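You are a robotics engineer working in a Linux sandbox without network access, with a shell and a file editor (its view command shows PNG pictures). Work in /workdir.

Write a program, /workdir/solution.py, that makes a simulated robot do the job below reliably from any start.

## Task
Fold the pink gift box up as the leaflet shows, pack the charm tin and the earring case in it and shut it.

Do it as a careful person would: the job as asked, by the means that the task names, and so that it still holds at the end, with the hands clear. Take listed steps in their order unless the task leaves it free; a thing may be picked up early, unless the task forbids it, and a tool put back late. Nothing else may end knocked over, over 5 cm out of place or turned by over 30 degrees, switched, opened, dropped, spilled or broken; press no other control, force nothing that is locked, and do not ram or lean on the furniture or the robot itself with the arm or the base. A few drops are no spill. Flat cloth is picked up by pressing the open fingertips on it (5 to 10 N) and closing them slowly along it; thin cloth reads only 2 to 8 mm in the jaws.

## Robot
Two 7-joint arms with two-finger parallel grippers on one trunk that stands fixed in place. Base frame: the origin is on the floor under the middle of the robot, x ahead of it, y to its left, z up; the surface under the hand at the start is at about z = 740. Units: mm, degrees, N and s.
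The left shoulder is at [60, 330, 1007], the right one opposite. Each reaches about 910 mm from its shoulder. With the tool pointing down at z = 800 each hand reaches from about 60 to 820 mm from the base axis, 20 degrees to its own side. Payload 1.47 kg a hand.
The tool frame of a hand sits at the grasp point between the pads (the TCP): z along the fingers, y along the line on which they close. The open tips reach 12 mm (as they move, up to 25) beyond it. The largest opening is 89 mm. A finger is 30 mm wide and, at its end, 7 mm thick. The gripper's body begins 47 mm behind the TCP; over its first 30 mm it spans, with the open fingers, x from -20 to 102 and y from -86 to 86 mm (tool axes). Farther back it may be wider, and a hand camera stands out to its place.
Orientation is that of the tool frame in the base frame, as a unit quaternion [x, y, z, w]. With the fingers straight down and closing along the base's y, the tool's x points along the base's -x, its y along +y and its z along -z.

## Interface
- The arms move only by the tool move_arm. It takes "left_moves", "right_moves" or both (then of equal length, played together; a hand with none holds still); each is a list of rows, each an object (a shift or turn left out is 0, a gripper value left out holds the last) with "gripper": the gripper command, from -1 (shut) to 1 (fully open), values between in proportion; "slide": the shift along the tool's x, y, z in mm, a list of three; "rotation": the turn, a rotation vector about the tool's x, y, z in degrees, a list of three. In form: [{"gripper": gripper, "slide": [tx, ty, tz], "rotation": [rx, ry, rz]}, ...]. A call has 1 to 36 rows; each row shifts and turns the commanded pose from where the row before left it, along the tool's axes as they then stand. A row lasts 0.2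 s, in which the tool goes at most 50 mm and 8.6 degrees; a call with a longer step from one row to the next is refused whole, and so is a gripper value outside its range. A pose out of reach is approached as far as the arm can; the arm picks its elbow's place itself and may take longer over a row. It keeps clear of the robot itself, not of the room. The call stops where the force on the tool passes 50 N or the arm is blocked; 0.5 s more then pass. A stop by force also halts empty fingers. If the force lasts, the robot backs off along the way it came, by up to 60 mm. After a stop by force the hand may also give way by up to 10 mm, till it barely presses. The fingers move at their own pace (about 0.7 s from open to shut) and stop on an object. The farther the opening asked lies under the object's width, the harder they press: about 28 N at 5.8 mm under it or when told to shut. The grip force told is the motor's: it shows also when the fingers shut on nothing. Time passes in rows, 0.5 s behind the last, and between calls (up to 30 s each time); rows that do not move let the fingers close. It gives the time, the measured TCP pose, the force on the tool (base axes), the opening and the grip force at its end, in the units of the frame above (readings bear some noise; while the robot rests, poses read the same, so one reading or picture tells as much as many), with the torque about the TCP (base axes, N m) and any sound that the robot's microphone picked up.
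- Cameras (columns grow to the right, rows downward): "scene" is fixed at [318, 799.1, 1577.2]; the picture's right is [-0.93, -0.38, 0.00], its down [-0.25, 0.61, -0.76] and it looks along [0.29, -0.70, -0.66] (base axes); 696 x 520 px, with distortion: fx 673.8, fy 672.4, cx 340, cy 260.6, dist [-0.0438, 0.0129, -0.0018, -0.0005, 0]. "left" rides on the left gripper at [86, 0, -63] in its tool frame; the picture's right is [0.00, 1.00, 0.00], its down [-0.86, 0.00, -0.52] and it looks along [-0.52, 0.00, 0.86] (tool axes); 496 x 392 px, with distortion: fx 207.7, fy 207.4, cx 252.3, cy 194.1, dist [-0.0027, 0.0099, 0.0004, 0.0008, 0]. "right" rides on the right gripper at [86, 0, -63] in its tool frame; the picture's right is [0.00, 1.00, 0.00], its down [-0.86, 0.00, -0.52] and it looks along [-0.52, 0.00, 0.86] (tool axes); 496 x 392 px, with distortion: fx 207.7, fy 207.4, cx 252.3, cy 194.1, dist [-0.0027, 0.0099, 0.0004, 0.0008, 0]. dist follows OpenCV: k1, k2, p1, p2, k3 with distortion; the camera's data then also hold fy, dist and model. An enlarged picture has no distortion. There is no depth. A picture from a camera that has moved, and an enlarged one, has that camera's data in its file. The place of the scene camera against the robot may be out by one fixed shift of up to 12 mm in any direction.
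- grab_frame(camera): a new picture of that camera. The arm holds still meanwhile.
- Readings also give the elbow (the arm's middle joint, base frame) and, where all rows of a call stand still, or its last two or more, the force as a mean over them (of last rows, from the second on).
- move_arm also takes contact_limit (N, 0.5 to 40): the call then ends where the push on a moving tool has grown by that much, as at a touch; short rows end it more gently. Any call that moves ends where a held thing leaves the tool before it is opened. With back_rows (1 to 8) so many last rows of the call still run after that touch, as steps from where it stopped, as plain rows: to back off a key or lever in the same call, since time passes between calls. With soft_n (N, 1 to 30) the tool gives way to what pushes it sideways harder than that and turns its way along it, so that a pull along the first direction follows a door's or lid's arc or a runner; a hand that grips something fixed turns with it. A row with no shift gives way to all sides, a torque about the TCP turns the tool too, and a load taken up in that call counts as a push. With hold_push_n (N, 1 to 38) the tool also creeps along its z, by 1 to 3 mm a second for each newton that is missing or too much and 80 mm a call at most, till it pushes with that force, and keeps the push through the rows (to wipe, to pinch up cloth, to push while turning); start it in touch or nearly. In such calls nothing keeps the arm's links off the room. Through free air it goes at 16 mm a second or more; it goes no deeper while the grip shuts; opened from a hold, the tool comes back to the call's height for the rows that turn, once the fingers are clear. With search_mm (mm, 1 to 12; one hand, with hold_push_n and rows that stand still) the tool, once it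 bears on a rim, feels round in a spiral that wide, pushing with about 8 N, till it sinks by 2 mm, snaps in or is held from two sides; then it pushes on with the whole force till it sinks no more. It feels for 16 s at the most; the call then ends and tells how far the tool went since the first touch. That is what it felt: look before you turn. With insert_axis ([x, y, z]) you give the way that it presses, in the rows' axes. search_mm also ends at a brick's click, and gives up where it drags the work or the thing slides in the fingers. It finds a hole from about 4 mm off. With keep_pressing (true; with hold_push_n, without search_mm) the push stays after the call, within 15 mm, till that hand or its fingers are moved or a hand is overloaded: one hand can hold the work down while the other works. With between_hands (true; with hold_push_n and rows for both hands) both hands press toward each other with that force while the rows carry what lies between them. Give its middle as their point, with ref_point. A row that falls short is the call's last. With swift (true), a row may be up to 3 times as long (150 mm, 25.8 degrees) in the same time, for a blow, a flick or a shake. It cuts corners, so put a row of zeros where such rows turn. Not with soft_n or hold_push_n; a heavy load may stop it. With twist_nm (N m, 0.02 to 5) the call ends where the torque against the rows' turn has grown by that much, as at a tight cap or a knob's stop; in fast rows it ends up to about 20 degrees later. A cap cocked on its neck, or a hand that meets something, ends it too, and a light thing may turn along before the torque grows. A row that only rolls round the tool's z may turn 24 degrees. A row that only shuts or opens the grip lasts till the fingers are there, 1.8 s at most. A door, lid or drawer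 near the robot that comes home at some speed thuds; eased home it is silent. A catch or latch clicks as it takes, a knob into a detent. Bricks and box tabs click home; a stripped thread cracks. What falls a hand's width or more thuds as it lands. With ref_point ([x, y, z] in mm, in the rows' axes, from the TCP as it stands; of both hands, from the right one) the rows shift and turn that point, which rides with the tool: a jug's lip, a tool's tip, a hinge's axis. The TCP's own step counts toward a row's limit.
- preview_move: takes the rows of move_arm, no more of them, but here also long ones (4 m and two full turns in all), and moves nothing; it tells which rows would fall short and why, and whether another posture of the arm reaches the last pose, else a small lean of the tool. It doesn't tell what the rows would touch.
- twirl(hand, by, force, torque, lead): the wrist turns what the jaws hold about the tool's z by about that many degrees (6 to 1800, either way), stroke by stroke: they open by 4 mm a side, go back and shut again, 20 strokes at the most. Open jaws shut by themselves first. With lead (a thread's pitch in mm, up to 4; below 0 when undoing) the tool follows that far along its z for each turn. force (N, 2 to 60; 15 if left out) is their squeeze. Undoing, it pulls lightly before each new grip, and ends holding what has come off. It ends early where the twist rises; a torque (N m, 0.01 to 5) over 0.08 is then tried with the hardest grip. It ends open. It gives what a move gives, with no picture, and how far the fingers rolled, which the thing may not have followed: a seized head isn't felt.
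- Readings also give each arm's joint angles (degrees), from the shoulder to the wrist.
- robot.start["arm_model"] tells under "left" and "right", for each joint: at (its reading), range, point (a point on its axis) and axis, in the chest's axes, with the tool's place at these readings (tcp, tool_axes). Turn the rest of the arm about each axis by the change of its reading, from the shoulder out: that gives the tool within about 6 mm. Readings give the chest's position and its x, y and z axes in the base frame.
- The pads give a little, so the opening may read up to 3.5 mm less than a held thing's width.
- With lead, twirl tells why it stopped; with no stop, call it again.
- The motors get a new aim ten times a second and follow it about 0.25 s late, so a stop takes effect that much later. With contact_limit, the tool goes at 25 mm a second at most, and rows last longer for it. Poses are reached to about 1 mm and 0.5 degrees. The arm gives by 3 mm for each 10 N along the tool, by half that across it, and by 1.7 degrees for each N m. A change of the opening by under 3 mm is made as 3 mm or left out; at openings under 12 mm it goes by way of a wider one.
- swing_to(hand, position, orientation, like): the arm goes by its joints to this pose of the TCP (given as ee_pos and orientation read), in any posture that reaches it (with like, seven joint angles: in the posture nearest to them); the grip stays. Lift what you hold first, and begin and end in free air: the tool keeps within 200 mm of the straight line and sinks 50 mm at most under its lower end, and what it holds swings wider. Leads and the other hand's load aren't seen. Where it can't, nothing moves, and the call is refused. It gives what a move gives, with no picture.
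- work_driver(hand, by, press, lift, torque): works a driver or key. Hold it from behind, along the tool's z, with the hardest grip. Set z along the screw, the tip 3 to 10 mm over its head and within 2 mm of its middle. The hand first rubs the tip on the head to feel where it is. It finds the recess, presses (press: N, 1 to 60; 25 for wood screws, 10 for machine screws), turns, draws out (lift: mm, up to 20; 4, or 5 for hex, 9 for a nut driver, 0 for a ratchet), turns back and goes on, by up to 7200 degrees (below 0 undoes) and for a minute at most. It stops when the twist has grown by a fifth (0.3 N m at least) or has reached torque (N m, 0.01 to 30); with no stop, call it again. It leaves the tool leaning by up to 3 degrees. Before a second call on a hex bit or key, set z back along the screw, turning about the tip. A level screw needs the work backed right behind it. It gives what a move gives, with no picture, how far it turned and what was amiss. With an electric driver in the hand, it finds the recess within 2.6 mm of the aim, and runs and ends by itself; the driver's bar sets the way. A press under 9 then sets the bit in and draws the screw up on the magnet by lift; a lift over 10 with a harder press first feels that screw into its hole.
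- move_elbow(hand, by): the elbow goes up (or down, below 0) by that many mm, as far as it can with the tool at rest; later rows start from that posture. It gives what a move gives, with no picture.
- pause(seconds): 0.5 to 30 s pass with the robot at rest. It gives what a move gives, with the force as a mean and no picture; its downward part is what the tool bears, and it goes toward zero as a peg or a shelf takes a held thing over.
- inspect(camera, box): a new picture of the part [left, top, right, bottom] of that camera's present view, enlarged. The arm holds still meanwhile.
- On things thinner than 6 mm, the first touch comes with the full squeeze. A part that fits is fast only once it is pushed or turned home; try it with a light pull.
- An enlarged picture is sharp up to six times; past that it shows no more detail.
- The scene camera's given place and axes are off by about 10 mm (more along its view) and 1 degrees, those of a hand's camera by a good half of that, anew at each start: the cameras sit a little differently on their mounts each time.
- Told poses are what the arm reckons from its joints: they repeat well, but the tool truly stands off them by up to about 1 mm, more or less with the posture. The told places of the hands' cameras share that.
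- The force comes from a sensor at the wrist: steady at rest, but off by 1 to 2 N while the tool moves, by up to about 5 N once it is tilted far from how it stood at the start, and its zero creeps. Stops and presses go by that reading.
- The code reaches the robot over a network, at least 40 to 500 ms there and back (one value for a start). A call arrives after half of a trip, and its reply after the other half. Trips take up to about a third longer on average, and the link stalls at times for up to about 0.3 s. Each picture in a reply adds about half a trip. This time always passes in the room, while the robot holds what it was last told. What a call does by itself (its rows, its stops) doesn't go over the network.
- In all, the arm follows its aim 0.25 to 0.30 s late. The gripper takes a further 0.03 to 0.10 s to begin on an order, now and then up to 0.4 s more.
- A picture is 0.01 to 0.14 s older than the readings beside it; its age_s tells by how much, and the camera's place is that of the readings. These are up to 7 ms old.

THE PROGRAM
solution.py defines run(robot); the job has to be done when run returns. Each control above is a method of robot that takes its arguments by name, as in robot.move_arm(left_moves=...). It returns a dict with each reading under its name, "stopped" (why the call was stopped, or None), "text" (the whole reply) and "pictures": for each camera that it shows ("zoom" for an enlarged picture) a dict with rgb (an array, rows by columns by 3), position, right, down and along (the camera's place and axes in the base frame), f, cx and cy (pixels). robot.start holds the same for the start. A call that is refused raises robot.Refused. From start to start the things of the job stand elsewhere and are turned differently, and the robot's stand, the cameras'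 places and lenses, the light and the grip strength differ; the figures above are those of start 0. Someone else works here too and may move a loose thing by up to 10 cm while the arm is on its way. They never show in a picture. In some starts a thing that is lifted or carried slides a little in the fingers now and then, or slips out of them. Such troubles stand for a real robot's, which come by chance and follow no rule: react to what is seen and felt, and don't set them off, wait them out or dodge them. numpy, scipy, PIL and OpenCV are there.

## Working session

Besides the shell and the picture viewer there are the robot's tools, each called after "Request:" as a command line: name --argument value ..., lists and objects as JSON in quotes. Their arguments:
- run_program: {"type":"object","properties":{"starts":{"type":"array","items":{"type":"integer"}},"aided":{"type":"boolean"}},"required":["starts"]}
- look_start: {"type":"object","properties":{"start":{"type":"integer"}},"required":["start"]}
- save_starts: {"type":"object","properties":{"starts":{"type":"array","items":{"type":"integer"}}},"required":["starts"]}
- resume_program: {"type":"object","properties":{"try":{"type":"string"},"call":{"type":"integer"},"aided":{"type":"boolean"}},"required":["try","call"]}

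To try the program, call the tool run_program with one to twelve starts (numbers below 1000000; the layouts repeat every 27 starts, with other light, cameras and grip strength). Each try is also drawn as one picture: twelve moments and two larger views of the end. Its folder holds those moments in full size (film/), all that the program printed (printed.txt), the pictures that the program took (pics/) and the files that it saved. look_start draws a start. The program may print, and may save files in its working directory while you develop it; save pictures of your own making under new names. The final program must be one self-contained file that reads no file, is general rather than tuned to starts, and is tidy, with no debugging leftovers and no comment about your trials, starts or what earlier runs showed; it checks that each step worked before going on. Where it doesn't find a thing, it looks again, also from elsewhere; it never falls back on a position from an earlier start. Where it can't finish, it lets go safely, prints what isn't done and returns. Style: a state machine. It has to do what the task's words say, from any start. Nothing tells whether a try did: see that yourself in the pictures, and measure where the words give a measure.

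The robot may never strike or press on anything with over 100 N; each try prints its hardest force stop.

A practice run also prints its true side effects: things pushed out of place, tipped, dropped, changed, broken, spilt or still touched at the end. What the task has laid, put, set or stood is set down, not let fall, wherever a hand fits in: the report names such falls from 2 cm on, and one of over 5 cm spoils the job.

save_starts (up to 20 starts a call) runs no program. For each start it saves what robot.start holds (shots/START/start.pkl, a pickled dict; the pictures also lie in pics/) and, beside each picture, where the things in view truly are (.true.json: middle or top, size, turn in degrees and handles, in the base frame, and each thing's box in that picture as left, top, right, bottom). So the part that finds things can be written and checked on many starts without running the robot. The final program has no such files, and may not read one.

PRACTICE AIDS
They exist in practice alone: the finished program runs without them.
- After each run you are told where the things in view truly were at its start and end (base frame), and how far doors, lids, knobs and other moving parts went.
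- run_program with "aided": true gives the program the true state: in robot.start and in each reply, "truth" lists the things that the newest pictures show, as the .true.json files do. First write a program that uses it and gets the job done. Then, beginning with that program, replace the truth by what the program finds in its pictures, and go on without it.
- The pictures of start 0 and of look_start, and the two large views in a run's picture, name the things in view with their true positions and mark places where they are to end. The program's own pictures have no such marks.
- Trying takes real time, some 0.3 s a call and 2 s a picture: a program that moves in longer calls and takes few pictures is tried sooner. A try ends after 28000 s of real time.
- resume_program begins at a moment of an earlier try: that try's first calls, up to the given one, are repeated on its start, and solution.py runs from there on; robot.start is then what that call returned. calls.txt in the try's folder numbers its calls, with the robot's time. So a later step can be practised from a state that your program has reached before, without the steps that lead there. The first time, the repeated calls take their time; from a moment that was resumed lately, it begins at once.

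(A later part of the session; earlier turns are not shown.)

```bash
cd /workdir; cat src/d_vision.py src/e_bench.py
```

```text
# ------------------------------------------------------------------------------------ vision

MAP_CORNER, MAP_SIZE, MAP_STEP = np.array([0.0, -760.0]), (380, 290), 4.0
FAR_LIMIT = 1010.0
PINK, DARK = 0.09, 0.18


class View:
    """A picture in colours relative to the table's, with the camera that took it."""

    def __init__(self, camera, picture, mount=np.zeros(6)):
        self.camera, self.picture = camera, picture
        self.remount(mount)
        rgb = picture['rgb'].astype(np.float32)
        self.shape = rgb.shape[:2]
        xs, ys = np.meshgrid(np.arange(420, 800, 6.0), np.arange(-480, 450, 6.0))
        seen = self.sample(rgb, self.project(np.stack([xs, ys, xs * 0 + TABLE], -1))).reshape(-1, 3)
        seen = seen[seen[:, 1] > 0]
        low, high = np.percentile(seen[:, 1], [75, 95]) if len(seen) else (0, 0)
        white = np.median(seen[(seen[:, 1] >= low) & (seen[:, 1] <= high)], axis=0) if len(seen) else 255
        self.colour = rgb / np.float32(white)
        red, green, blue = np.moveaxis(self.colour, -1, 0)
        self.pink = red - green
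        self.lit = (self.colour.max(axis=-1) > 0.3).astype(np.float32)
        is_pink = (self.pink > PINK * np.maximum(red, 0.6) * 1.5) & (blue < red) & (blue > 0.75 * green)
        self.evidence = np.where(is_pink, 1, -self.lit).astype(np.float32)

    def remount(self, mount):
        """Correct the told camera by a turn (degrees) and a shift in its own axes."""
        told = np.column_stack([self.picture[axis] for axis in ('right', 'down', 'along')])
        self.axes = told @ Rotation.from_rotvec(np.radians(mount[:3])).as_matrix()
        self.eye = self.picture['position'] + told @ mount[3:]

    def project(self, points):
        """Pixels of points in the base frame; those far out of view land outside the picture."""
        local = (points - self.eye) @ self.axes
        x, y = (np.clip(local[..., i] / np.maximum(local[..., 2], 1), -1.9, 1.9) for i in (0, 1))
        k1, k2, p1, p2, k3 = self.picture.get('dist', (0,) * 5)
        r2 = x * x + y * y
        gain = np.maximum(1 + r2 * (k1 + r2 * (k2 + r2 * k3)), 0.8)
        u = x * gain + 2 * p1 * x * y + p2 * (r2 + 2 * x * x)
        v = y * gain + 2 * p2 * x * y + p1 * (r2 + 2 * y * y)
        f = self.picture['f']
        return np.stack([self.picture['cx'] + f * u, self.picture['cy'] + self.picture.get('fy', f) * v], -1)

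    def rays(self, pixels):
        f = self.picture['f']
        lens = np.array([[f, 0, self.picture['cx']], [0, self.picture.get('fy', f), self.picture['cy']], [0, 0, 1]])
        ideal = cv2.undistortPoints(pixels.astype(float), lens, np.array(self.picture.get('dist', (0.0,) * 5)))
        return cv2.convertPointsToHomogeneous(ideal)[:, 0] @ self.axes.T

    @staticmethod
    def sample(image, pixels):
        return cv2.remap(image, pixels.astype(np.float32), None, cv2.INTER_LINEAR)

    def silhouette(self, polygons):
        mask = np.zeros(self.shape, np.uint8)
        for corners in polygons:
            cv2.fillPoly(mask, [np.round(self.project(corners) * 16).astype(np.int32)], 1, shift=4)
        return mask

    def agreement(self, box):
        """Pink pixels less other pixels within the box's silhouette."""
        mask = self.silhouette(placed for _, placed in box.faces(self.eye).values())
        return self.evidence[mask > 0].sum()


def map_points(height):
    """The points of a grid over the table; rows run along x and columns along y."""
    columns, rows = np.meshgrid(np.arange(MAP_SIZE[0]), np.arange(MAP_SIZE[1]))
    return np.stack([MAP_CORNER[0] + rows * MAP_STEP, MAP_CORNER[1] + columns * MAP_STEP,
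                     np.full(rows.shape, TABLE + height)], -1)


def locate(views, box, turns):
    """Shift the box, and turn it by one of `turns`, to where it covers the most pink."""
    grid = map_points(CARD)
    seen = np.clip(sum(view.sample(view.evidence, view.project(grid)) for view in views), -1, 1)
    seen[grid[..., 0] > FAR_LIMIT] = 0
    half, eye, best = 76, views[0].eye, (-np.inf, box)
    seen = np.pad(seen, half)
    for turn in turns:
        shadow = np.zeros((2 * half + 1,) * 2, np.float32)
        for _, placed in box.moved(turn=turn).faces(eye).values():
            cast = eye + (placed - eye) * ((TABLE + CARD - eye[2]) / (placed[:, 2:] - eye[2]))
            cells = (cast - box.origin)[:, 1::-1] / MAP_STEP + half
            cv2.fillPoly(shadow, [np.round(cells * 16).astype(np.int32)], 1, shift=4)
        _, score, _, (column, row) = cv2.minMaxLoc(cv2.matchTemplate(seen, shadow, cv2.TM_CCORR))
        if score / shadow.sum() > best[0]:
            x, y, _ = grid[row, column]
            best = score / shadow.sum(), box.moved(x - box.x, y - box.y, turn)
    return best[1]


Edges = namedtuple('Edges', 'panel flat pixel normal found')


def find_edges(view, box, reach):
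    """Points on the box's silhouette, and where pink ends within `reach` pixels of each."""
    faces = box.faces(view.eye)
    panel, flat, pixel, normal = [], [], [], []
    for index, (corners, placed) in enumerate(faces.values()):
        outline = view.project(placed)
        sense = np.sign(cv2.contourArea(outline.astype(np.float32), oriented=True))
        for i in range(len(corners)):
            along = outline[i] - outline[i - 1]
            count = int((np.linalg.norm(along) - 3) / 4)
            for part in (np.arange(count) + 1) / (count + 1):
                panel.append(index)
                flat.append(corners[i - 1] + (corners[i] - corners[i - 1]) * part)
                pixel.append(placed[i - 1] + (placed[i] - placed[i - 1]) * part)
                normal.append(sense * unit([along[1], -along[0]]))
    panel, flat, normal = np.array(panel, int), np.reshape(flat, (-1, 3)), np.reshape(normal, (-1, 2))
    pixel = view.project(np.reshape(pixel, (-1, 3)))
    if not len(pixel):
        return Edges(panel, flat, pixel, normal, panel > 0)

    def across(image, offsets, start=pixel):
        return view.sample(image, start[:, None] + normal[:, None] * np.reshape(offsets, (1, -1, 1)))

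    covered = view.silhouette(placed for _, placed in faces.values())
    free = ~across(covered, [2.5, 4, 6]).any(axis=1) & across(covered, [-1.5, -3]).all(axis=1)
    steps = np.arange(-reach, reach + 0.1, 0.5)
    inside, outside = across(view.pink, steps - 2), across(view.pink, steps + 2)
    drop = np.where((outside < 0.45 * inside) & (across(view.lit, steps + 4) > 0.9), inside - outside, 0)
    best = (drop * (1 - 0.3 * np.abs(steps) / reach)).argmax(axis=1)
    edge = pixel + normal * steps[best][:, None]
    near = np.arange(-2.75, 2.8, 0.5)
    for _ in range(2):
        slope = np.maximum(across(view.pink, near - 0.5, edge) - across(view.pink, near + 0.5, edge), 0) ** 2
        edge = edge + normal * (slope @ near / (slope.sum(axis=1) + 1e-9))[:, None]
    found = drop.max(axis=1) > PINK
    keep = free & (found | (across(view.lit, [-3, 4]).min(axis=1) > 0.9))
    return Edges(panel[keep], flat[keep], edge[keep], normal[keep], found[keep])


def edge_errors(view, frames, edges):
    turns, shifts = (np.array(part)[edges.panel] for part in zip(*frames.values()))
    placed = np.einsum('nij,nj->ni', turns.reshape(-1, 3, 3), edges.flat) + shifts.reshape(-1, 3)
    return ((view.project(placed) - edges.pixel) * edges.normal).sum(axis=1)


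def fit(views, box, free=(), mounts=None, reaches=(10, 5, 3, 2)):
    """Fit the box's place, the folds named in `free` and any camera `mounts` to the edges seen.

    Gives the box and the share of its visible silhouette that lies on an edge."""
    cameras = sorted({view.camera for view in views}) if mounts is not None else []
    spread = np.array([30.0] * 3 + [8.0] * len(free) + [0.7, 0.7, 0.7, 5, 5, 10] * len(cameras))
    values = np.concatenate([np.zeros(3 + len(free))] + [mounts[camera] for camera in cameras])

    def apply(values):
        for camera, mount in zip(cameras, values[3 + len(free):].reshape(-1, 6)):
            mounts[camera] = mount.copy()
        for view in views if cameras else ():
            view.remount(mounts[view.camera])
        return box.moved(*values[:3]).folded({n: box.folds[n] + v for n, v in zip(free, values[3:])})

    def errors(values):
        frames = apply(values).frames()
        return np.concatenate([edge_errors(view, frames, seen) for view, seen in zip(views, edges)])

    for reach in reaches:
        edges = [find_edges(view, apply(values), reach) for view in views]
        found = np.concatenate([seen.found for seen in edges])
        for _ in range(3):
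            error = errors(values)
            slope = np.array([errors(values + nudge) - error for nudge in np.eye(len(values)) * 0.01]).T / 0.01
            weighted = slope.T * found / (1 + (error / (0.25 * reach)) ** 2) ** 2
            values = values - np.linalg.solve(weighted @ slope + np.diag(spread ** -2),
                                              weighted @ error + values / spread ** 2)
    on_edge = found & (np.abs(errors(values)) < 1.5)
    return apply(values), on_edge.sum() / max(len(on_edge), 40)


def read_folds(view, box, names):
    """The box with the named folds as suits the picture; where several angles do, those expected."""
    def merit(folds):
        return view.agreement(box.folded(folds)) - 1.5 * sum(abs(folds[n] - box.folds[n]) for n in folds)

    for name in (name for name in PANELS if name in names):
        chain = [n for n in (PANELS[name].parent, name) if n in names]
        step = 5 * len(chain)
        angles = product(*(np.arange((box.folds[n] + 2) % step - 2, 121, step) for n in chain))
        box = box.folded(max((dict(zip(chain, pair)) for pair in angles), key=merit))
    return box


def table_edge(views):
    """The x of the table's near edge, where its even colour first changes toward the robot."""
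    xs, ys = np.meshgrid(np.arange(500, 240, -2.0), np.arange(-400, 400, 4.0), indexing='ij')
    changes = []
    for view in views:
        pixels = view.project(np.stack([xs, ys, xs * 0 + TABLE], -1))
        colour = view.sample(view.colour, pixels)
        plain = (view.sample(view.evidence, pixels) < -0.99) & (np.ptp(colour, axis=-1) < 0.25)
        change = np.abs(np.log((colour[4:] + 0.02) / (colour[:-4] + 0.02))).max(axis=-1)
        changes.append(np.ma.masked_array(change, ~(plain[4:] & plain[:-4])))
    changes = np.ma.concatenate(changes, axis=1)
    change = np.ma.median(changes, axis=1).filled(0) * (changes.count(axis=1) > 25)
    first = np.argmax(change > max(0.4 * change.max(), 0.04))
    if change[first] <= 0.04:
        raise Trouble("the table's edge is not to be seen")
    return xs[first + np.argmax(change[first:first + 5]) + 2, 0]


def purple(red, green, blue):
    return (blue - green > 0.17 * blue + 0.03) & (red > green) & (blue > np.maximum(red, DARK))


def gold(red, green, blue):
    return (green - blue > 0.25 * green + 0.02) & (red > np.maximum(green, DARK))


def teal(red, green, blue):
    return (green - red > 0.25 * green + 0.02) & (blue > np.maximum(red, DARK))


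ITEM_HEIGHT, FLAT = 17.0, 12.0
Item = namedtuple('Item', 'name length width faces')  # faces: a colour, and how far down the sides it shows
TIN = Item('charm tin', 50, 50, ((purple, 7), (gold, 3)))
CASE = Item('earring case', 70, 46, ((teal, 12),))
Sighting = namedtuple('Sighting', 'p heading misfit')  # an item that lies flat has a misfit under FLAT


def patches(view, has_colour, height):
    """The outlines of a colour's patches over the table, if they are `height` over it."""
    colours = np.moveaxis(cv2.resize(view.colour, None, fx=2, fy=2), -1, 0)
    mask = cv2.morphologyEx(has_colour(*colours).astype(np.uint8), cv2.MORPH_CLOSE, np.ones((5, 5)))
    for contour in cv2.findContours(mask, cv2.RETR_EXTERNAL, cv2.CHAIN_APPROX_SIMPLE)[0]:
        rays = view.rays(contour / 2 - 0.25)
        if cv2.contourArea(contour) > 240 and rays[:, 2].max() < -0.2:
            outline = (view.eye + rays * (TABLE + height - view.eye[2]) / rays[:, 2:])[:, :2]
            if (np.abs(outline.mean(axis=0) - (550, 0)) < (300, 620)).all():
                yield cv2.convexHull(np.float32(outline).copy())


def find_top(view, item, floor=0):
    """The middle of the item's foot and the heading of its length, if a coloured face lies on top."""
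    best = None
    for has_colour, depth in item.faces:
        for hull in patches(view, has_colour, floor + ITEM_HEIGHT):
            parallax = (view.eye[:2] - hull.mean(axis=0)) * depth / (view.eye[2] - TABLE - ITEM_HEIGHT + depth)
            area, face = cv2.intersectConvexConvex(hull, np.float32(hull - parallax))
            if area <= 0:
                continue
            (x, y), size, heading = cv2.minAreaRect(face)
            misfit = abs(max(size) - item.length) + abs(min(size) - item.width)
            if misfit < (best.misfit if best else FLAT):
                best = Sighting(np.array([x, y, TABLE + floor]), heading + 90 * (size[1] > size[0]), misfit)
    return best


def find_overturned(view, item, near):
    """The case's underside is a white rectangle, brighter than its shadow on all four sides."""
    grid = np.dstack([*np.meshgrid(np.arange(-130, 131), np.arange(-130, 131)), np.zeros((261, 261))])
    in_range = np.abs(grid).max(axis=-1) < min(90, (view.eye[2] - TABLE) / 4)
    whiteness, best = np.log(cv2.GaussianBlur(view.colour.min(axis=-1), (3, 3), 0) + 0.02), (0.025, None)
    for heading in range(0, 180, 2):
        points = near + grid @ turn_z(heading).T
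        pixels, steps = view.project(points + Z * ITEM_HEIGHT), []
        for axis, size, band in ((1, item.length, (1, item.width - 8)), (0, item.width, (item.length - 8, 1))):
            mean = cv2.blur(view.sample(whiteness, pixels), band)
            steps += [np.roll(mean, side * (size // 2 - 4), axis) - np.roll(mean, side * (size // 2 + 1), axis)
                      for side in (1, -1)]
        is_plain = cv2.blur(view.sample(view.evidence, pixels), (item.length - 12, item.width - 12)) < -0.95
        score = np.prod(steps, axis=0) * (np.min(steps, axis=0) > 0.05) * is_plain * in_range
        if score.max() > best[0]:
            best = score.max(), Sighting(points.reshape(-1, 3)[score.argmax()], heading, 0)
    return best[1]


def find_upended(view, item, near):
    """An item that leans or stands on edge: the middle of what shows of its colours."""
    hulls = [hull for has_colour, _ in item.faces for hull in patches(view, has_colour, 42)
             if np.linalg.norm(hull.mean(axis=0) - near[:2]) < 130]
    if not hulls:
        return None
    (x, y), size, heading = cv2.minAreaRect(np.concatenate(hulls))
    return Sighting(np.array([x, y, near[2]]), heading + 90 * (size[1] > size[0]), FLAT)


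def find_item(view, item, near):
    """An item in whatever way it lies; `near` is a point on the floor where it may be."""
    return (find_top(view, item, near[2] - TABLE) or (item is CASE and find_overturned(view, item, near))
            or find_upended(view, item, near))


def find_in_hand(view, item, tool):
    """How far a held item's middle has slid along the tool's x, from where its two ends are seen."""
    has_colour, depth = item.faces[0]
    xs, ys = np.meshgrid(np.arange(-80, 70, 0.5), (-3, 0, 3))
    points = tool.p + np.stack([xs, ys, 0 * xs], -1) @ tool.axes.T
    covered = xs[0, has_colour(*np.moveaxis(view.sample(view.colour, view.project(points)), -1, 0)).all(axis=0)]
    if len(covered) < 20:
        return 0
    x, _, z = (view.eye - tool.p) @ tool.axes
    far, near = (covered[[0, -1]] - x) / z
    drop = (item.length + near * depth) / (far - near)
    return x - far * drop + item.length / 2 if 2 < drop + z < 26 else 0


# ------------------------------------------------------------------------- looking and holding

CAMERA_IN_TOOL = np.array([86.0, 0.0, -63.0])
EASY_REACH = 620.0
TIP_HALF_WIDTH, TIP_THICKNESS, TIP_ROUNDING = 16.0, 6.25, 4.0
OVER_WALLS, OVER_LID = 90.0, 235.0
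REST = {hand: Pose(np.array([430.0, 0.0, 1040.0]) + OUTWARD[hand] * 380, downward(X), SHUT) for hand in HANDS}


def camera_pose(hand, eye, camera=X, lean=18):
    """The pose that has the hand's camera at `eye`; it leans and stays back as far as its reach needs."""
    back = unit(level(SHOULDER[hand] - eye))
    for more in range(0, 200, 3):
        axes = downward(camera, -X * lean + back * min(more, 21))
        pose = Pose(eye + back * 3 * max(more - 21, 0) - axes @ CAMERA_IN_TOOL, axes, SHUT)
        if wrist_distance(hand, pose) < EASY_REACH:
            break
    return pose


def on_surface(point, axes):
    """The pose of shut fingers whose lowest corner touches a level surface at `point`."""
    up = np.abs(axes[2])
    sag = up @ [TIP_HALF_WIDTH - TIP_ROUNDING, TIP_THICKNESS, -TIP_ROUNDING] + TIP_ROUNDING
    return Pose(point + Z * sag - axes[:, 2] * finger_reach(SHUT), axes, SHUT)


def pressing(hand, point):
    """The shift that adds about 1 N to a downward press. The arm also gives away from its shoulder."""
    return 0.3 * unit(level(SHOULDER[hand] - point)) - 0.7 * Z


class Bench:
    """What is known of the things on the table, and the ways to look at them and hold them."""

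    def __init__(self, robot):
        self.robot = robot
        self.arms = Arms(robot)
        self.mounts = {camera: np.zeros(6) for camera in HANDS}
        self.box = None
        self.locked = {}
        self.held = None
        self.headroom = OVER_WALLS

    def view(self, camera):
        return View(camera, self.robot.grab_frame(camera=camera)['pictures'][camera], self.mounts[camera])

    def go(self, hand, pose):
        """Go over everything that stands on the table, and then down to the pose."""
        if self.held and self.held[0] == hand:
            self.held = None
        if np.linalg.norm(self.arms.aim[hand].p - pose.p) > 1 or not np.allclose(self.arms.aim[hand].axes, pose.axes):
            self.arms.travel(hand, pose, self.headroom, down=True)

    def rest(self, hand):
        """Bring a hand out of the way. It goes by its joints, which also unwinds the elbow."""
        arms = self.arms
        if self.held and self.held[0] == hand:
            self.held = None
        if np.linalg.norm(arms.aim[hand].p - REST[hand].p) > 5:
            arms.travel(hand, arms.aim[hand], self.headroom + 60)
            try:
                arms.swing(hand, REST[hand])
            except self.robot.Refused:
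                self.go(hand, REST[hand])

    def withdraw(self, hand):
        """Let go of any card, and draw the fingers out along their length."""
        arms = self.arms
        if arms.tip(hand)[2] < TABLE + self.headroom:
            if arms.grips(hand):
                arms.grip(hand, max(60, arms.width(hand) + 10))
            arms.shift(hand, arms.aim[hand].axes[:, 2] * -70, step=15)

    def beside(self, hand, y=30):
        """The pose from which a hand sees the box without being in the other's way."""
        return camera_pose(hand, self.box.place((0, y, 300)) + X * 50 + OUTWARD[hand] * 125)

    def loose_folds(self):
        return [name for name, angle in self.box.folds.items() if abs(angle) > 3 and name not in self.locked]

    def look(self, hand, y=30, read=()):
        """Find the box anew from beside it, and with it the folds named in `read`."""
        def match(box):
            box = read_folds(view, fit([view], box)[0], read)
            return fit([view], box, sorted({*self.loose_folds(), *read}))

        def guesses():
            yield self.box
            rough = locate([view], self.box, np.arange(-45, 46, 5))
            yield rough
            for shift in (X, Y, -X, -Y):
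                yield self.box.moved(*shift[:2] * 15)
            for distance in (15, -15, 30, -30, 45, -45, 60, -60):
                yield rough.moved(*rough.axes[:2, 1] * distance)

        self.go(hand, self.beside(hand, y))
        view, best, best_share = self.view(hand), None, 0.6
        for box, share in map(match, guesses()):
            if share > best_share + 0.03:
                best, best_share = box, share
            if best_share > 0.8:
                break
        if not best:
            raise Trouble('the box is not to be seen as it should be')
        self.box = best
        return view

    def find_box(self, read):
        """Look for a box that may have moved far: from either side, and from ahead and behind."""
        for y, hand in product((30, 110, -30), HANDS):
            try:
                return self.look(hand, y, read)
            except Trouble:
                self.rest(hand)
        raise Trouble('the box is not to be found')

    def press(self, poses, force):
        """Come down on the poses, one for each hand, and press there with `force`."""
        arms = self.arms
        for hand, pose in poses.items():
            self.go(hand, pose._replace(p=pose.p + Z * 65))
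        if not arms.move_both({hand: [Pose(pose.p + Z * 5)] + STILL * 2 for hand, pose in poses.items()}, touch=6):
            raise Trouble('a hand met something on its way down')
        unloaded = {hand: arms.force(hand)[2] for hand in poses}
        aims, missing = {hand: pose.p for hand, pose in poses.items()}, dict.fromkeys(poses, force * 0.65)
        for _ in range(5):
            aims = {hand: aim + pressing(hand, aim) * missing[hand] for hand, aim in aims.items()}
            arms.move_both({hand: [Pose(aim)] + STILL * 2 for hand, aim in aims.items()}, step=3)
            missing = {hand: force - arms.force(hand)[2] + unloaded[hand] for hand in poses}
            if max(missing.values()) < 0.12 * force:
                return
        raise Trouble('nothing bears the hand where the card should be')

    def hold(self, hand, point, camera, lean, force=25, y=30):
        """Hold the box down at a point with one hand and look at it with the other."""
        if self.held != (hand, point):
            self.go(OTHER[hand], self.beside(OTHER[hand], y))
            self.press({hand: on_surface(self.box.place(point), self.box.axes @ downward(camera, lean))}, force)
            pressed = self.box.place(point)
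            self.look(OTHER[hand], y)
            if np.linalg.norm(self.box.place(point) - pressed) > 12:
                raise Trouble('the box has been moved')
            self.held = hand, point

    def hold_flat(self, hand, y=0):
        """Hold the middle strip of the blank from the hand's own side."""
        side = SIDE[hand]
        self.hold(hand, (side * 35, y, CARD), X * side, (side * 15, 0), y=max(y - 40, 30))
```

```bash
cd /workdir; cat src/g_carry.py
```

```text
# ---------------------------------------------------------------------------------- carrying

GRIP_HEIGHT, FINGER_ROOM = 4.0, 66.0


class Carrier(Folder):
    """Finding, taking and setting down the tin and the case."""

    def __init__(self, robot):
        super().__init__(robot)
        self.seen = {}
        self.in_hand = dict.fromkeys(HANDS)

    def note_items(self, views):
        """Keep the newest clear sighting of each item."""
        for view, item in product(views, (TIN, CASE)):
            seen = find_top(view, item)
            if seen and seen.misfit < 10:
                self.seen[item] = seen

    def floor_at(self, point):
        base = np.abs(self.box.local(point)[:2]) < (HALF_WIDTH, HALF_DEPTH)
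        return CARD if base.all() else 0

    def on_floor(self, point):
        return level(point) + Z * (TABLE + self.floor_at(point))

    def way_from_walls(self, point):
        """The level way to a point from the nearest part of the tray or its lid; zero within them."""
        local = self.box.local(point)
        return self.box.axes @ level(local - np.clip(local, (-84, -69, 0), (84, 240, 0)))

    def is_by_wall(self, point):
        return self.locked and 0 < np.linalg.norm(self.way_from_walls(point)) < FINGER_ROOM

    def look_down(self, item, spot):
        hand = LEFT if spot[1] > self.box.y else RIGHT
        self.rest(OTHER[hand])
        self.go(hand, camera_pose(hand, level(spot) + (40, 0, TABLE + 340)))
        return find_item(self.view(hand), item, self.on_floor(spot))

    def search(self, item):
        """Look for an item from over its last place, and then from over all parts of the table."""
        spots = [np.array([x, y, TABLE]) for x in (500, 600, 700) for y in (-360, -180, 0, 180, 360)]
        if item in self.seen:
            last = self.seen[item].p
            spots = [last] + sorted(spots, key=lambda spot: np.linalg.norm(spot - last))
        for spot in spots:
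            seen = self.look_down(item, spot)
            if seen and seen.misfit > 8 and np.linalg.norm(seen.p - spot) > 20:
                seen = self.look_down(item, seen.p)
            if seen:
                self.seen[item] = seen._replace(p=self.on_floor(seen.p))
                return
        raise Trouble(f'the {item.name} is not to be seen')

    @staticmethod
    def grasp(hand, item, seen, camera):
        """The pose that takes an item across its width; the hand leans back as far as its reach needs."""
        camera = unit(level(camera))
        if item.length > item.width:
            length = turn_z(seen.heading) @ X
            camera = length if length @ camera > 0 else -length
        for lean in range(0, 26, 5):
            height = GRIP_HEIGHT + finger_reach(item.width) + lean / 10
            pose = Pose(seen.p + Z * height, downward(camera, -camera * lean), item.width + 22)
            if wrist_distance(hand, pose) < FULL_REACH:
                break
        return pose

    def take(self, hand, item):
        """Take an item with upright fingers; one that lies too far for that is first brought nearer."""
        self.pick_up(hand, item)
        if self.arms.aim[hand].axes[2, 2] > -0.999:
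            way = np.linspace(self.seen[item].p, SHOULDER[hand] + X * 600)
            self.move_over(hand, next(p for p in way if np.linalg.norm(level(p - SHOULDER[hand])) < FULL_REACH - 30))
            self.pick_up(hand, item)

    def move_over(self, hand, point):
        """Carry the held item low over the table to a point, and set it down there."""
        self.carry_to(hand, self.arms.aim[hand].p, 14)
        self.carry_to(hand, point, 14)
        self.set_down(hand)

    def stroke(self, hand, item, start, by, lean=0):
        """Stroke an item with the fingertips: that slides it, and lays it flat if it leans or stands on edge."""
        arms, (x, y, _) = self.arms, np.abs(by @ self.box.axes)
        top = on_surface(start + Z * ITEM_HEIGHT, self.box.axes @ downward(X if x > y else OUTWARD[hand], (0, lean)))
        self.go(hand, top._replace(p=top.p + Z * 65))
        arms.move(hand, [Pose(top.p - Z * 4)], step=5, touch=2)
        arms.move(hand, [Pose(arms.aim[hand].p + by)], step=2, push=6)
        arms.shift(hand, Z * 60, step=15)
        arms.settle(hand)
        self.seen[item] = self.seen[item]._replace(p=self.seen[item].p + by, misfit=np.inf)

    def stroke_clear(self, hand, item):
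        """Stroke an item away from a wall, till the fingers have room; elsewhere, across its length."""
        seen = self.seen[item]
        if self.is_by_wall(seen.p):
            gap = self.way_from_walls(seen.p)
            wall, away = seen.p - gap, unit(gap)
            self.stroke(hand, item, wall + away * max(20, gap @ away), away * (FINGER_ROOM + 12) - gap)
        else:
            away = turn_z(seen.heading) @ Y
            self.stroke(hand, item, seen.p, away * np.copysign(35, away @ (seen.p - self.box.origin)))
        self.search(item)

    def hover_over(self, hand, item):
        """Bring the open hand over an item that lies flat and free, and see it from there."""
        for _ in range(8):
            expected = self.seen[item]
            if not self.is_by_wall(expected.p):
                grasp = self.grasp(hand, item, expected, expected.p - SHOULDER[hand])
                self.go(hand, grasp._replace(p=grasp.p + Z * 55))
                seen = find_item(self.view(hand), item, expected.p)
                if seen and seen.misfit < FLAT:
                    self.seen[item] = seen
                    if np.linalg.norm(seen.p - expected.p) < 12:
                        return
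                    continue
                self.search(item)
            if self.is_by_wall(self.seen[item].p) or self.seen[item].misfit >= FLAT:
                self.stroke_clear(hand, item)
        raise Trouble(f'the {item.name} does not lie free to be taken')

    def pick_up(self, hand, item):
        arms = self.arms
        self.hover_over(hand, item)
        grasp = self.grasp(hand, item, self.seen[item], arms.aim[hand].axes[:, 0])
        arms.move(hand, [grasp._replace(p=grasp.p + Z * 30)] + STILL)
        if not arms.move(hand, [grasp], touch=6):
            raise Trouble(f'a finger came down on the {item.name}')
        arms.grip(hand, SHUT)
        self.in_hand[hand] = item
        self.check_grip(hand)

    def check_grip(self, hand):
        item = self.in_hand[hand]
        if abs(self.arms.width(hand) - item.width + 1) > 5:
            raise Trouble(f'the {item.name} is not in the fingers')

    def carry(self, hand, path, **options):
        self.arms.move(hand, path + STILL, carrying=True, **options)
        self.check_grip(hand)

    def carry_to(self, hand, point, height, axes=None):
        """Bring the held item over a point, with its foot `height` over the table."""
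        lift = GRIP_HEIGHT + finger_reach(self.in_hand[hand].width)
        self.carry(hand, [Pose(level(point) + Z * (TABLE + height + lift), axes)], step=25, turn=6)

    def offset_in_hand(self, hand):
        tool = self.arms.pose(hand)
        return tool.axes[:, 0] * find_in_hand(self.view(hand), self.in_hand[hand], tool)

    def lower(self, hand):
        """Lower the held item until something bears it. False if that isn't the table or the base."""
        arms, over = self.arms, self.arms.aim[hand].p
        lowest = self.on_floor(over) + Z * (finger_reach(self.in_hand[hand].width) + 0.5)
        if over[2] < lowest[2] + 14 or arms.move(hand, [Pose(lowest + Z * 14)], touch=4, carrying=True):
            arms.move(hand, [Pose(lowest)], step=2, touch=3, carrying=True)
        return arms.pose(hand).p[2] - lowest[2] < 19

    def release(self, hand):
        arms, item = self.arms, self.in_hand[hand]
        arms.grip(hand, max(item.width, arms.width(hand)) + 10)
        self.forget_load(hand)
        arms.move(hand, [Pose(arms.aim[hand].p + Z * 70), Pose(opening=item.width + 22)] + STILL, step=20)

    def forget_load(self, hand):
        """Note that the hand's item now lies about where the hand is."""
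        p, axes, _ = self.arms.pose(hand)
        self.seen[self.in_hand[hand]] = Sighting(self.on_floor(p), bearing(axes[:, 0]), np.inf)
        self.in_hand[hand] = None

    def set_down(self, hand):
        borne = self.lower(hand)
        self.check_grip(hand)
        if not borne:
            raise Trouble(f'the {self.in_hand[hand].name} came down on something')
        self.release(hand)

    def let_go(self):
        """Set down what is still held, leave the box alone, and bring both hands to rest."""
        self.held = None
        for hand in HANDS:
            if self.in_hand[hand] and self.arms.grips(hand):
                self.lower(hand)
                self.release(hand)
            elif self.in_hand[hand]:
                self.forget_load(hand)
        for hand in sorted(HANDS, key=lambda hand: self.arms.force(hand)[2]):
            self.withdraw(hand)
        for hand in HANDS:
            self.rest(hand)
```

```bash
cd /workdir; cat src/h_job.py
```

```text
# ----------------------------------------------------------------------------------- the job

DRAG_MIDDLE, DRAG_GAIN = np.array([0.0, 30.0, CARD]), 1.15
CLEARANCE = 100.0
OVERVIEW = np.array([640.0, 0.0, TABLE + 340])
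PLACES = {TIN: (LEFT, np.array([38.0, 3.0, CARD])), CASE: (RIGHT, np.array([-31.0, 3.0, CARD]))}
DOUBLE_WALL = {'front wall': 89.5, 'wall top': 90.5, 'inner wall': 89, 'left front ear': 90, 'right front ear': 90}
MOST_TRIES = 4
Step = namedtuple('Step', 'words folds', defaults=((),))
STEPS = {
    'survey': Step('finding the blank'),
    'clear_space': Step('making room'),
    'place_blank': Step('placing the blank'),
    'fold_sides': Step('folding the sides', ('left side', 'right side')),
    'fold_ears': Step('folding the ears', [name for name in PANELS if name.endswith(('side', 'ear'))]),
    'roll_front_wall': Step('locking the front wall',
                            ('left side', 'right side', 'front wall', 'wall top', 'inner wall')),
    'fold_wings': Step("folding the lid's wings", ('left wing', 'right wing')),
    'turn_box': Step('turning the box'),
    'fold_flap': Step('folding the flap', ('flap',)),
    'raise_back_wall': Step('raising the back wall', ('back wall', 'lid')),
    'pack_tin': Step('packing the charm tin'),
    'pack_case': Step('packing the earring case'),
    'check_contents': Step('checking the contents'),
    'shut_lid': Step('shutting the lid', ('back wall', 'lid', 'flap'))}


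def between(start, goal, shift, turn):
    """The box after a part of its shift and of its turn from `start` to `goal`."""
    yaw = start.yaw + wrap(goal.yaw - start.yaw) * turn
    middle = start.place(DRAG_MIDDLE) * (1 - shift) + goal.place(DRAG_MIDDLE) * shift
    x, y, _ = middle - turn_z(yaw) @ DRAG_MIDDLE
    return Box(x, y, wrap(yaw), start.folds)


def next_drag(start, goal):
    """The parts of the way to `goal` that one drag covers."""
    way = np.linalg.norm(goal.place(DRAG_MIDDLE) - start.place(DRAG_MIDDLE))
    return min(DRAG_GAIN, 120 / max(way, 1)), min(DRAG_GAIN, 60 / max(abs(wrap(goal.yaw - start.yaw)), 1))


def clearance(point, boxes):
    outlines = (panel.outline.astype(np.float32) for panel in PANELS.values())
    hull = cv2.convexHull(np.concatenate(list(outlines)))
    return min(-cv2.pointPolygonTest(hull, tuple(box.local(point)[:2]), True) for box in boxes)


class Job(Carrier):
    """The state machine. Each state does a step, checks it, and returns the next state."""

    def __init__(self, robot):
        super().__init__(robot)
        self.folding_place = self.packing_place = None
        self.drags = 0

    def survey(self):
        """Find the blank, the table's edge and the items, and fit the hand cameras on the blank."""
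        views = []
        for hand in HANDS:
            self.arms.swing(hand, REST[hand])
            views.append(self.view(hand))
        for hand in HANDS:
            self.go(hand, camera_pose(hand, OVERVIEW + OUTWARD[hand] * 190))
            views.append(self.view(hand))
        self.box = locate(views, Box(550, 0, 0), np.arange(0, 360, 5))
        if abs(self.box.y) > 400 or self.box.x > 800:
            raise Trouble('no blank lies within reach')
        for hand in HANDS:
            self.rest(OTHER[hand])
            out, middle = OUTWARD[hand], self.box.place((0, 45, 320))
            middle = middle + out * max(0, -80 - middle @ out)
            for offset, camera, lean in ((X * 50 + out * 70, X, 18), (out * 130, out, 0), (out * -60, -out, 0)):
                self.go(hand, camera_pose(hand, middle + offset, camera, lean))
                views.append(self.view(hand))
        self.rest(RIGHT)
        self.box = locate(views[2:], self.box, np.arange(0, 360, 4))
        self.box, _ = fit(views, self.box, mounts=self.mounts, reaches=(14, 10, 5, 3, 2))
        if min(fit([view for view in views if view.camera == hand], self.box, reaches=(2,))[1] for hand in HANDS) < 0.7:
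            raise Trouble('the flat blank is not to be seen')
        self.note_items(views)
        edge = table_edge(views)
        self.folding_place = Box(np.clip(edge + 118, 430, max(505, edge + 85)), 0, -90)
        self.packing_place = Box(max(505, edge + 95), -20, 0)
        return self.clear_space

    def space_needed(self):
        """Places that the blank and the box will pass through."""
        boxes = [self.box]
        for _ in range(5):
            start = boxes[-1]
            shift, turn = np.minimum(next_drag(start, self.folding_place), 1)
            boxes += [between(start, self.folding_place, shift * part, turn * part) for part in (0.25, 0.5, 0.75, 1)]
        return boxes + [between(self.folding_place, self.packing_place, part, part) for part in np.linspace(0, 1, 7)]

    def clear_space(self):
        """Set aside an item that lies where the blank or the hands will go."""
        needed = self.space_needed()
        for item in PLACES:
            if item not in self.seen:
                self.search(item)
        for item, other in ((TIN, CASE), (CASE, TIN)):
            if clearance(self.seen[item].p, needed) > CLEARANCE:
                continue
            hand = LEFT if self.seen[item].p[1] > self.seen[other].p[1] else RIGHT
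            spots = [np.array([x, y * OUTWARD[hand][1], TABLE]) for x in range(int(self.packing_place.x), 730, 15)
                     for y in range(200, 441, 15)]
            spots = [spot for spot in spots if np.linalg.norm(spot - self.seen[other].p) > 120]
            spot = max(spots, key=lambda spot: 10 * min(clearance(spot, needed), CLEARANCE + 15)
                       - np.linalg.norm(spot - self.seen[item].p))
            if clearance(spot, needed) < clearance(self.seen[item].p, needed) + 10:
                continue
            self.take(hand, item)
            self.move_over(hand, spot)
            self.rest(hand)
        return self.place_blank

    def place_blank(self):
        """Drag the blank with two fingertips until its front end overhangs the table's edge."""
        hand = LEFT if self.box.y > 0 else RIGHT
        self.go(OTHER[hand], self.beside(OTHER[hand]))
        self.note_items([self.look(hand)])
        start, goal = self.box, self.folding_place
        slack = np.clip(self.drags - 4, 0, 4)
        if start.is_near(goal, 10 + slack, 4 + slack):
            self.drags = 0
            return self.fold_sides
        self.drags += 1
        if self.drags % 14 == 0:
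            raise Trouble('the blank does not follow the fingers')
        if self.drags < 8 and min(clearance(seen.p, self.space_needed()) for seen in self.seen.values()) < 45:
            return self.clear_space
        span, spread, ahead = (48, 15, 0) if self.loose_folds() else (115, 0, 45)
        shift, turn = next_drag(start, goal)
        way = [between(start, goal, shift * part, turn * part) for part in np.linspace(0, 1, 5)]
        paths = {}
        for hand in HANDS:
            outward = OUTWARD[hand] @ way[2].axes
            paths[hand] = []
            for box in way:
                point = box.place(DRAG_MIDDLE + outward * span)
                back = level(SHOULDER[hand] - point)
                lean = unit(back) * np.clip((np.linalg.norm(back) - 600) / 4.7, 0, 28) + box.axes @ outward * spread
                paths[hand].append(on_surface(point, downward(turn_z(ahead * SIDE[hand]) @ box.axes @ outward, lean)))
        self.press({hand: path[0] for hand, path in paths.items()}, 10)
        self.arms.move_both({hand: [pose._replace(p=pose.p + self.arms.aim[hand].p - path[0].p) for pose in path[1:]]
                             + STILL for hand, path in paths.items()}, step=5.5)
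        self.arms.move_both({hand: [Pose(self.arms.aim[hand].p + Z * 40)] for hand in HANDS}, step=15)
        self.box = between(start, goal, shift / DRAG_GAIN, turn / DRAG_GAIN)
        return self.place_blank

    def fold_up(self, hand, name, middle, length, top, rest):
        """Raise a panel that the other hand holds, and check that it stays near `rest` degrees."""
        panel = PANELS[name]
        hinge = panel.hinge + middle
        if self.box.folds[name] < 20:
            self.lift_edge(hand, hinge, panel.outward, length)
        self.sweep(hand, hinge, panel.outward, length, top, rest - 15)
        self.box = self.box.folded({name: rest})
        self.look(hand, max(hinge[1] - 40, 30), [name])
        if self.box.folds[name] < rest - 15:
            raise Trouble(f'the {name} is not up')

    def is_astray(self):
        """A front end that is still low must leave a finger room between the table and the trunk."""
        if self.box.folds['front wall'] < 30 and abs(self.box.x - self.folding_place.x) > 14:
            return True
        return not self.box.is_near(self.folding_place, 25, 10)

    def fold_sides(self):
        if self.is_astray():
            return self.place_blank
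        for hand in (RIGHT, LEFT):
            if self.box.folds[hand + ' side'] < 50:
                self.hold_flat(OTHER[hand])
                self.fold_up(hand, hand + ' side', 0 * Y, 51, 136, 69)
        return self.fold_ears

    def fold_ears(self):
        if self.is_astray():
            return self.place_blank
        for hand in (LEFT, RIGHT):
            ears = {FRONT: hand + ' front ear', BACK: hand + ' back ear'}
            due = {end: name for end, name in ears.items() if self.box.folds[name] < 60}
            if not due:
                continue
            self.hold_flat(OTHER[hand])
            for end in due:
                self.sweep_ear(hand, end, 160 if end == FRONT else 179)
            self.box = self.box.folded({hand + ' side': 55, **{name: 85 + 6 * end for end, name in due.items()}})
            self.look(hand, read=[hand + ' side', *due.values()])
            if min(self.box.folds[name] for name in due.values()) < 60:
                raise Trouble(f'a {hand} ear is not folded in')
        self.stand_sides()
        self.box = self.box.folded({hand + ' side': 69 for hand in HANDS})
        self.go(LEFT, self.beside(LEFT))
        self.look(RIGHT)
        return self.roll_front_wall

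    def roll_front_wall(self):
        if self.is_astray():
            return self.place_blank
        self.hold(LEFT, (-48, 20, CARD), -X, (-15, 0), force=20)
        wall, curl = self.box.folds['front wall'], self.box.folds['wall top'] + self.box.folds['inner wall']
        self.reach_front_end()
        if curl < 55:
            self.crease_front_wall()
            self.box = self.box.folded({'front wall': 45})
            self.bear_on_back_ears()
            self.bend_wall_top()
        else:
            self.bear_on_back_ears()
            self.raise_curled_wall()
        self.box = self.box.folded({'wall top': 35, 'inner wall': 20})
        self.check_back_ears()
        self.box = self.box.folded({'front wall': 50, 'wall top': 40, 'inner wall': 55})
        self.pinch_inner_wall()
        stood_before = wall > 80 and curl > 160
        if self.press_tabs_home() < 2 and not stood_before:
            raise Trouble('the tabs have not clicked into their slots')
        self.box = self.box.folded({**DOUBLE_WALL, 'left side': 90, 'right side': 90})
        self.go(LEFT, self.beside(LEFT))
        self.look(RIGHT)
        self.box, self.locked = self.box.folded(DOUBLE_WALL), DOUBLE_WALL
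        return self.fold_wings

    def fold_wings(self):
        for hand in (RIGHT, LEFT):
            if self.box.folds[hand + ' wing'] < 75:
                self.hold_flat(OTHER[hand], 190)
                self.fold_up(hand, hand + ' wing', WING_MIDDLE * Y, 42.6, 176, 90)
        return self.turn_box

    def turn_box(self):
        """Turn the box side-on, where one hand reaches its front and the other its lid."""
        self.rest(LEFT)
        self.look(RIGHT)
        if not self.box.is_near(self.packing_place, 15, 6):
            self.carry_by_front_wall(self.packing_place.folded(self.box.folds))
            self.look(RIGHT)
        if not self.box.is_near(self.packing_place, 15, 6):
            raise Trouble('the box has not followed the hand')
        return self.fold_flap

    def fold_flap(self):
        """The flap is overbent only a little: its spring against the front wall keeps the lid shut."""
        if self.box.folds['flap'] < 45:
            self.hold(RIGHT, (0, 165, CARD), X, (0, -18), y=200)
            self.fold_up(LEFT, 'flap', 0 * X, 43.4, 120, 60)
        return self.raise_back_wall

    def raise_back_wall(self):
        if self.box.lid_rise() < 22:
            self.hold_front_wall(90)
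            self.headroom = OVER_LID
            self.lift_lid_by_flap()
            self.crease_back_wall()
            self.box = self.box.folded({'back wall': 35, 'lid': 6})
            self.look(LEFT, 60, ['back wall', 'lid'])
        if self.box.lid_rise() < 22:
            raise Trouble('the back wall is not up')
        return self.pack_tin

    def way_to_place(self, item):
        return level(PLACES[item][1] - self.box.local(self.seen[item].p))

    def is_packed(self, item):
        """The item lies flat in its place, clear of where the flap and the wings go down."""
        slack = WING_HINGE - 4 - abs(PLACES[item][1][0]) - item.length / 2
        return (np.abs(self.way_to_place(item)[:2]) < (slack, 18)).all() and self.seen[item].misfit < FLAT

    def carry_in(self, item):
        """Carry an item low over the table to the box, and over the wall to its place."""
        hand, place = PLACES[item]
        self.rest(OTHER[hand])
        self.take(hand, item)
        start, axes = self.seen[item].p, self.box.axes @ downward(X)
        gate = self.box.place((165, 0, 0) if hand == LEFT else (place[0], -140, 0))
        if not self.floor_at(start):
            self.carry_to(hand, start, 14)
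            if hand == LEFT:
                self.carry_to(hand, (gate[0], start[1]), 14, axes)
            self.carry_to(hand, gate, 14, axes)
        self.carry_to(hand, self.arms.aim[hand].p, 66)
        self.carry_to(hand, self.box.place(place) - self.offset_in_hand(hand), 66, axes)
        self.set_down(hand)
        self.seen[item] = find_top(self.view(hand), item, CARD) or self.seen[item]
        self.look(hand)
        if not self.is_packed(item):
            self.search(item)

    def stroke_into_place(self, item):
        """Hold the box with the right hand; the left one strokes the item, leaning clear of the right."""
        self.hold_front_wall(20)
        start = np.clip(self.box.local(self.seen[item].p), (-60, -37, CARD), (60, 42, CARD))
        self.stroke(LEFT, item, self.box.place(start), self.box.axes @ self.way_to_place(item), 8 - start[1] / 4)
        self.rest(RIGHT)
        self.look(LEFT)
        self.search(item)

    def pack(self, item):
        for _ in range(3):
            if self.is_packed(item):
                return
            if self.floor_at(self.seen[item].p):
                self.stroke_into_place(item)
            else:
                self.carry_in(item)
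        if not self.is_packed(item):
            raise Trouble(f'the {item.name} does not lie in its place')

    def pack_tin(self):
        self.pack(TIN)
        return self.pack_case

    def pack_case(self):
        self.pack(CASE)
        return self.check_contents

    def check_contents(self):
        """Look at both items once more, as one may have been shifted while the other went in."""
        for _ in range(3):
            for item in PLACES:
                self.search(item)
            if all(map(self.is_packed, PLACES)):
                return self.shut_lid
            for item in PLACES:
                self.pack(item)
        raise Trouble('the items do not stay in their places')

    def is_tucked(self):
        return self.box.folds['back wall'] > 75 and self.box.folds['back wall'] + self.box.folds['lid'] > 163

    def shut_lid(self):
        if not self.is_tucked():
            self.hold_front_wall(20)
            self.lower_lid()
            self.tuck_flap()
            self.box = self.box.folded({'back wall': 88, 'lid': 93, 'flap': 87})
            self.rest(RIGHT)
            self.look(LEFT, 0, ['back wall', 'lid'])
        if self.is_tucked():
            self.press_lid_flush()
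            self.look(LEFT, 0, ['back wall', 'lid'])
        if not self.is_tucked():
            raise Trouble('the lid has not stayed shut')
        self.rest(LEFT)
        return None

    def recover(self, step):
        """Let go, and find out how the box stands and where any item that was lost lies."""
        lost = [item for item in self.in_hand.values() if item]
        self.let_go()
        if self.folding_place:
            self.find_box([name for name in step.folds if name not in self.locked])
        for item in lost:
            self.search(item)

    def run(self, state):
        """Step through the states; one that meets trouble is tried again from a safe pose."""
        troubles, upset = Counter(), False
        while state and troubles[state] < MOST_TRIES:
            step = STEPS[state.__name__]
            try:
                if upset:
                    self.recover(step)
                state, upset = state(), False
            except (Trouble, self.robot.Refused) as trouble:
                print(f'Trouble in {step.words}: {trouble}')
                troubles[state] += 1
                upset = True
        if state:
            self.give_up(step)

    def give_up(self, step):
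        steps = list(STEPS.values())
        print('Not done:', '; '.join(later.words for later in steps[steps.index(step):]))
        try:
            self.let_go()
        except (Trouble, self.robot.Refused) as trouble:
            print('The hands may not be clear:', trouble)


def run(robot):
    job = Job(robot)
    job.run(job.survey)
```

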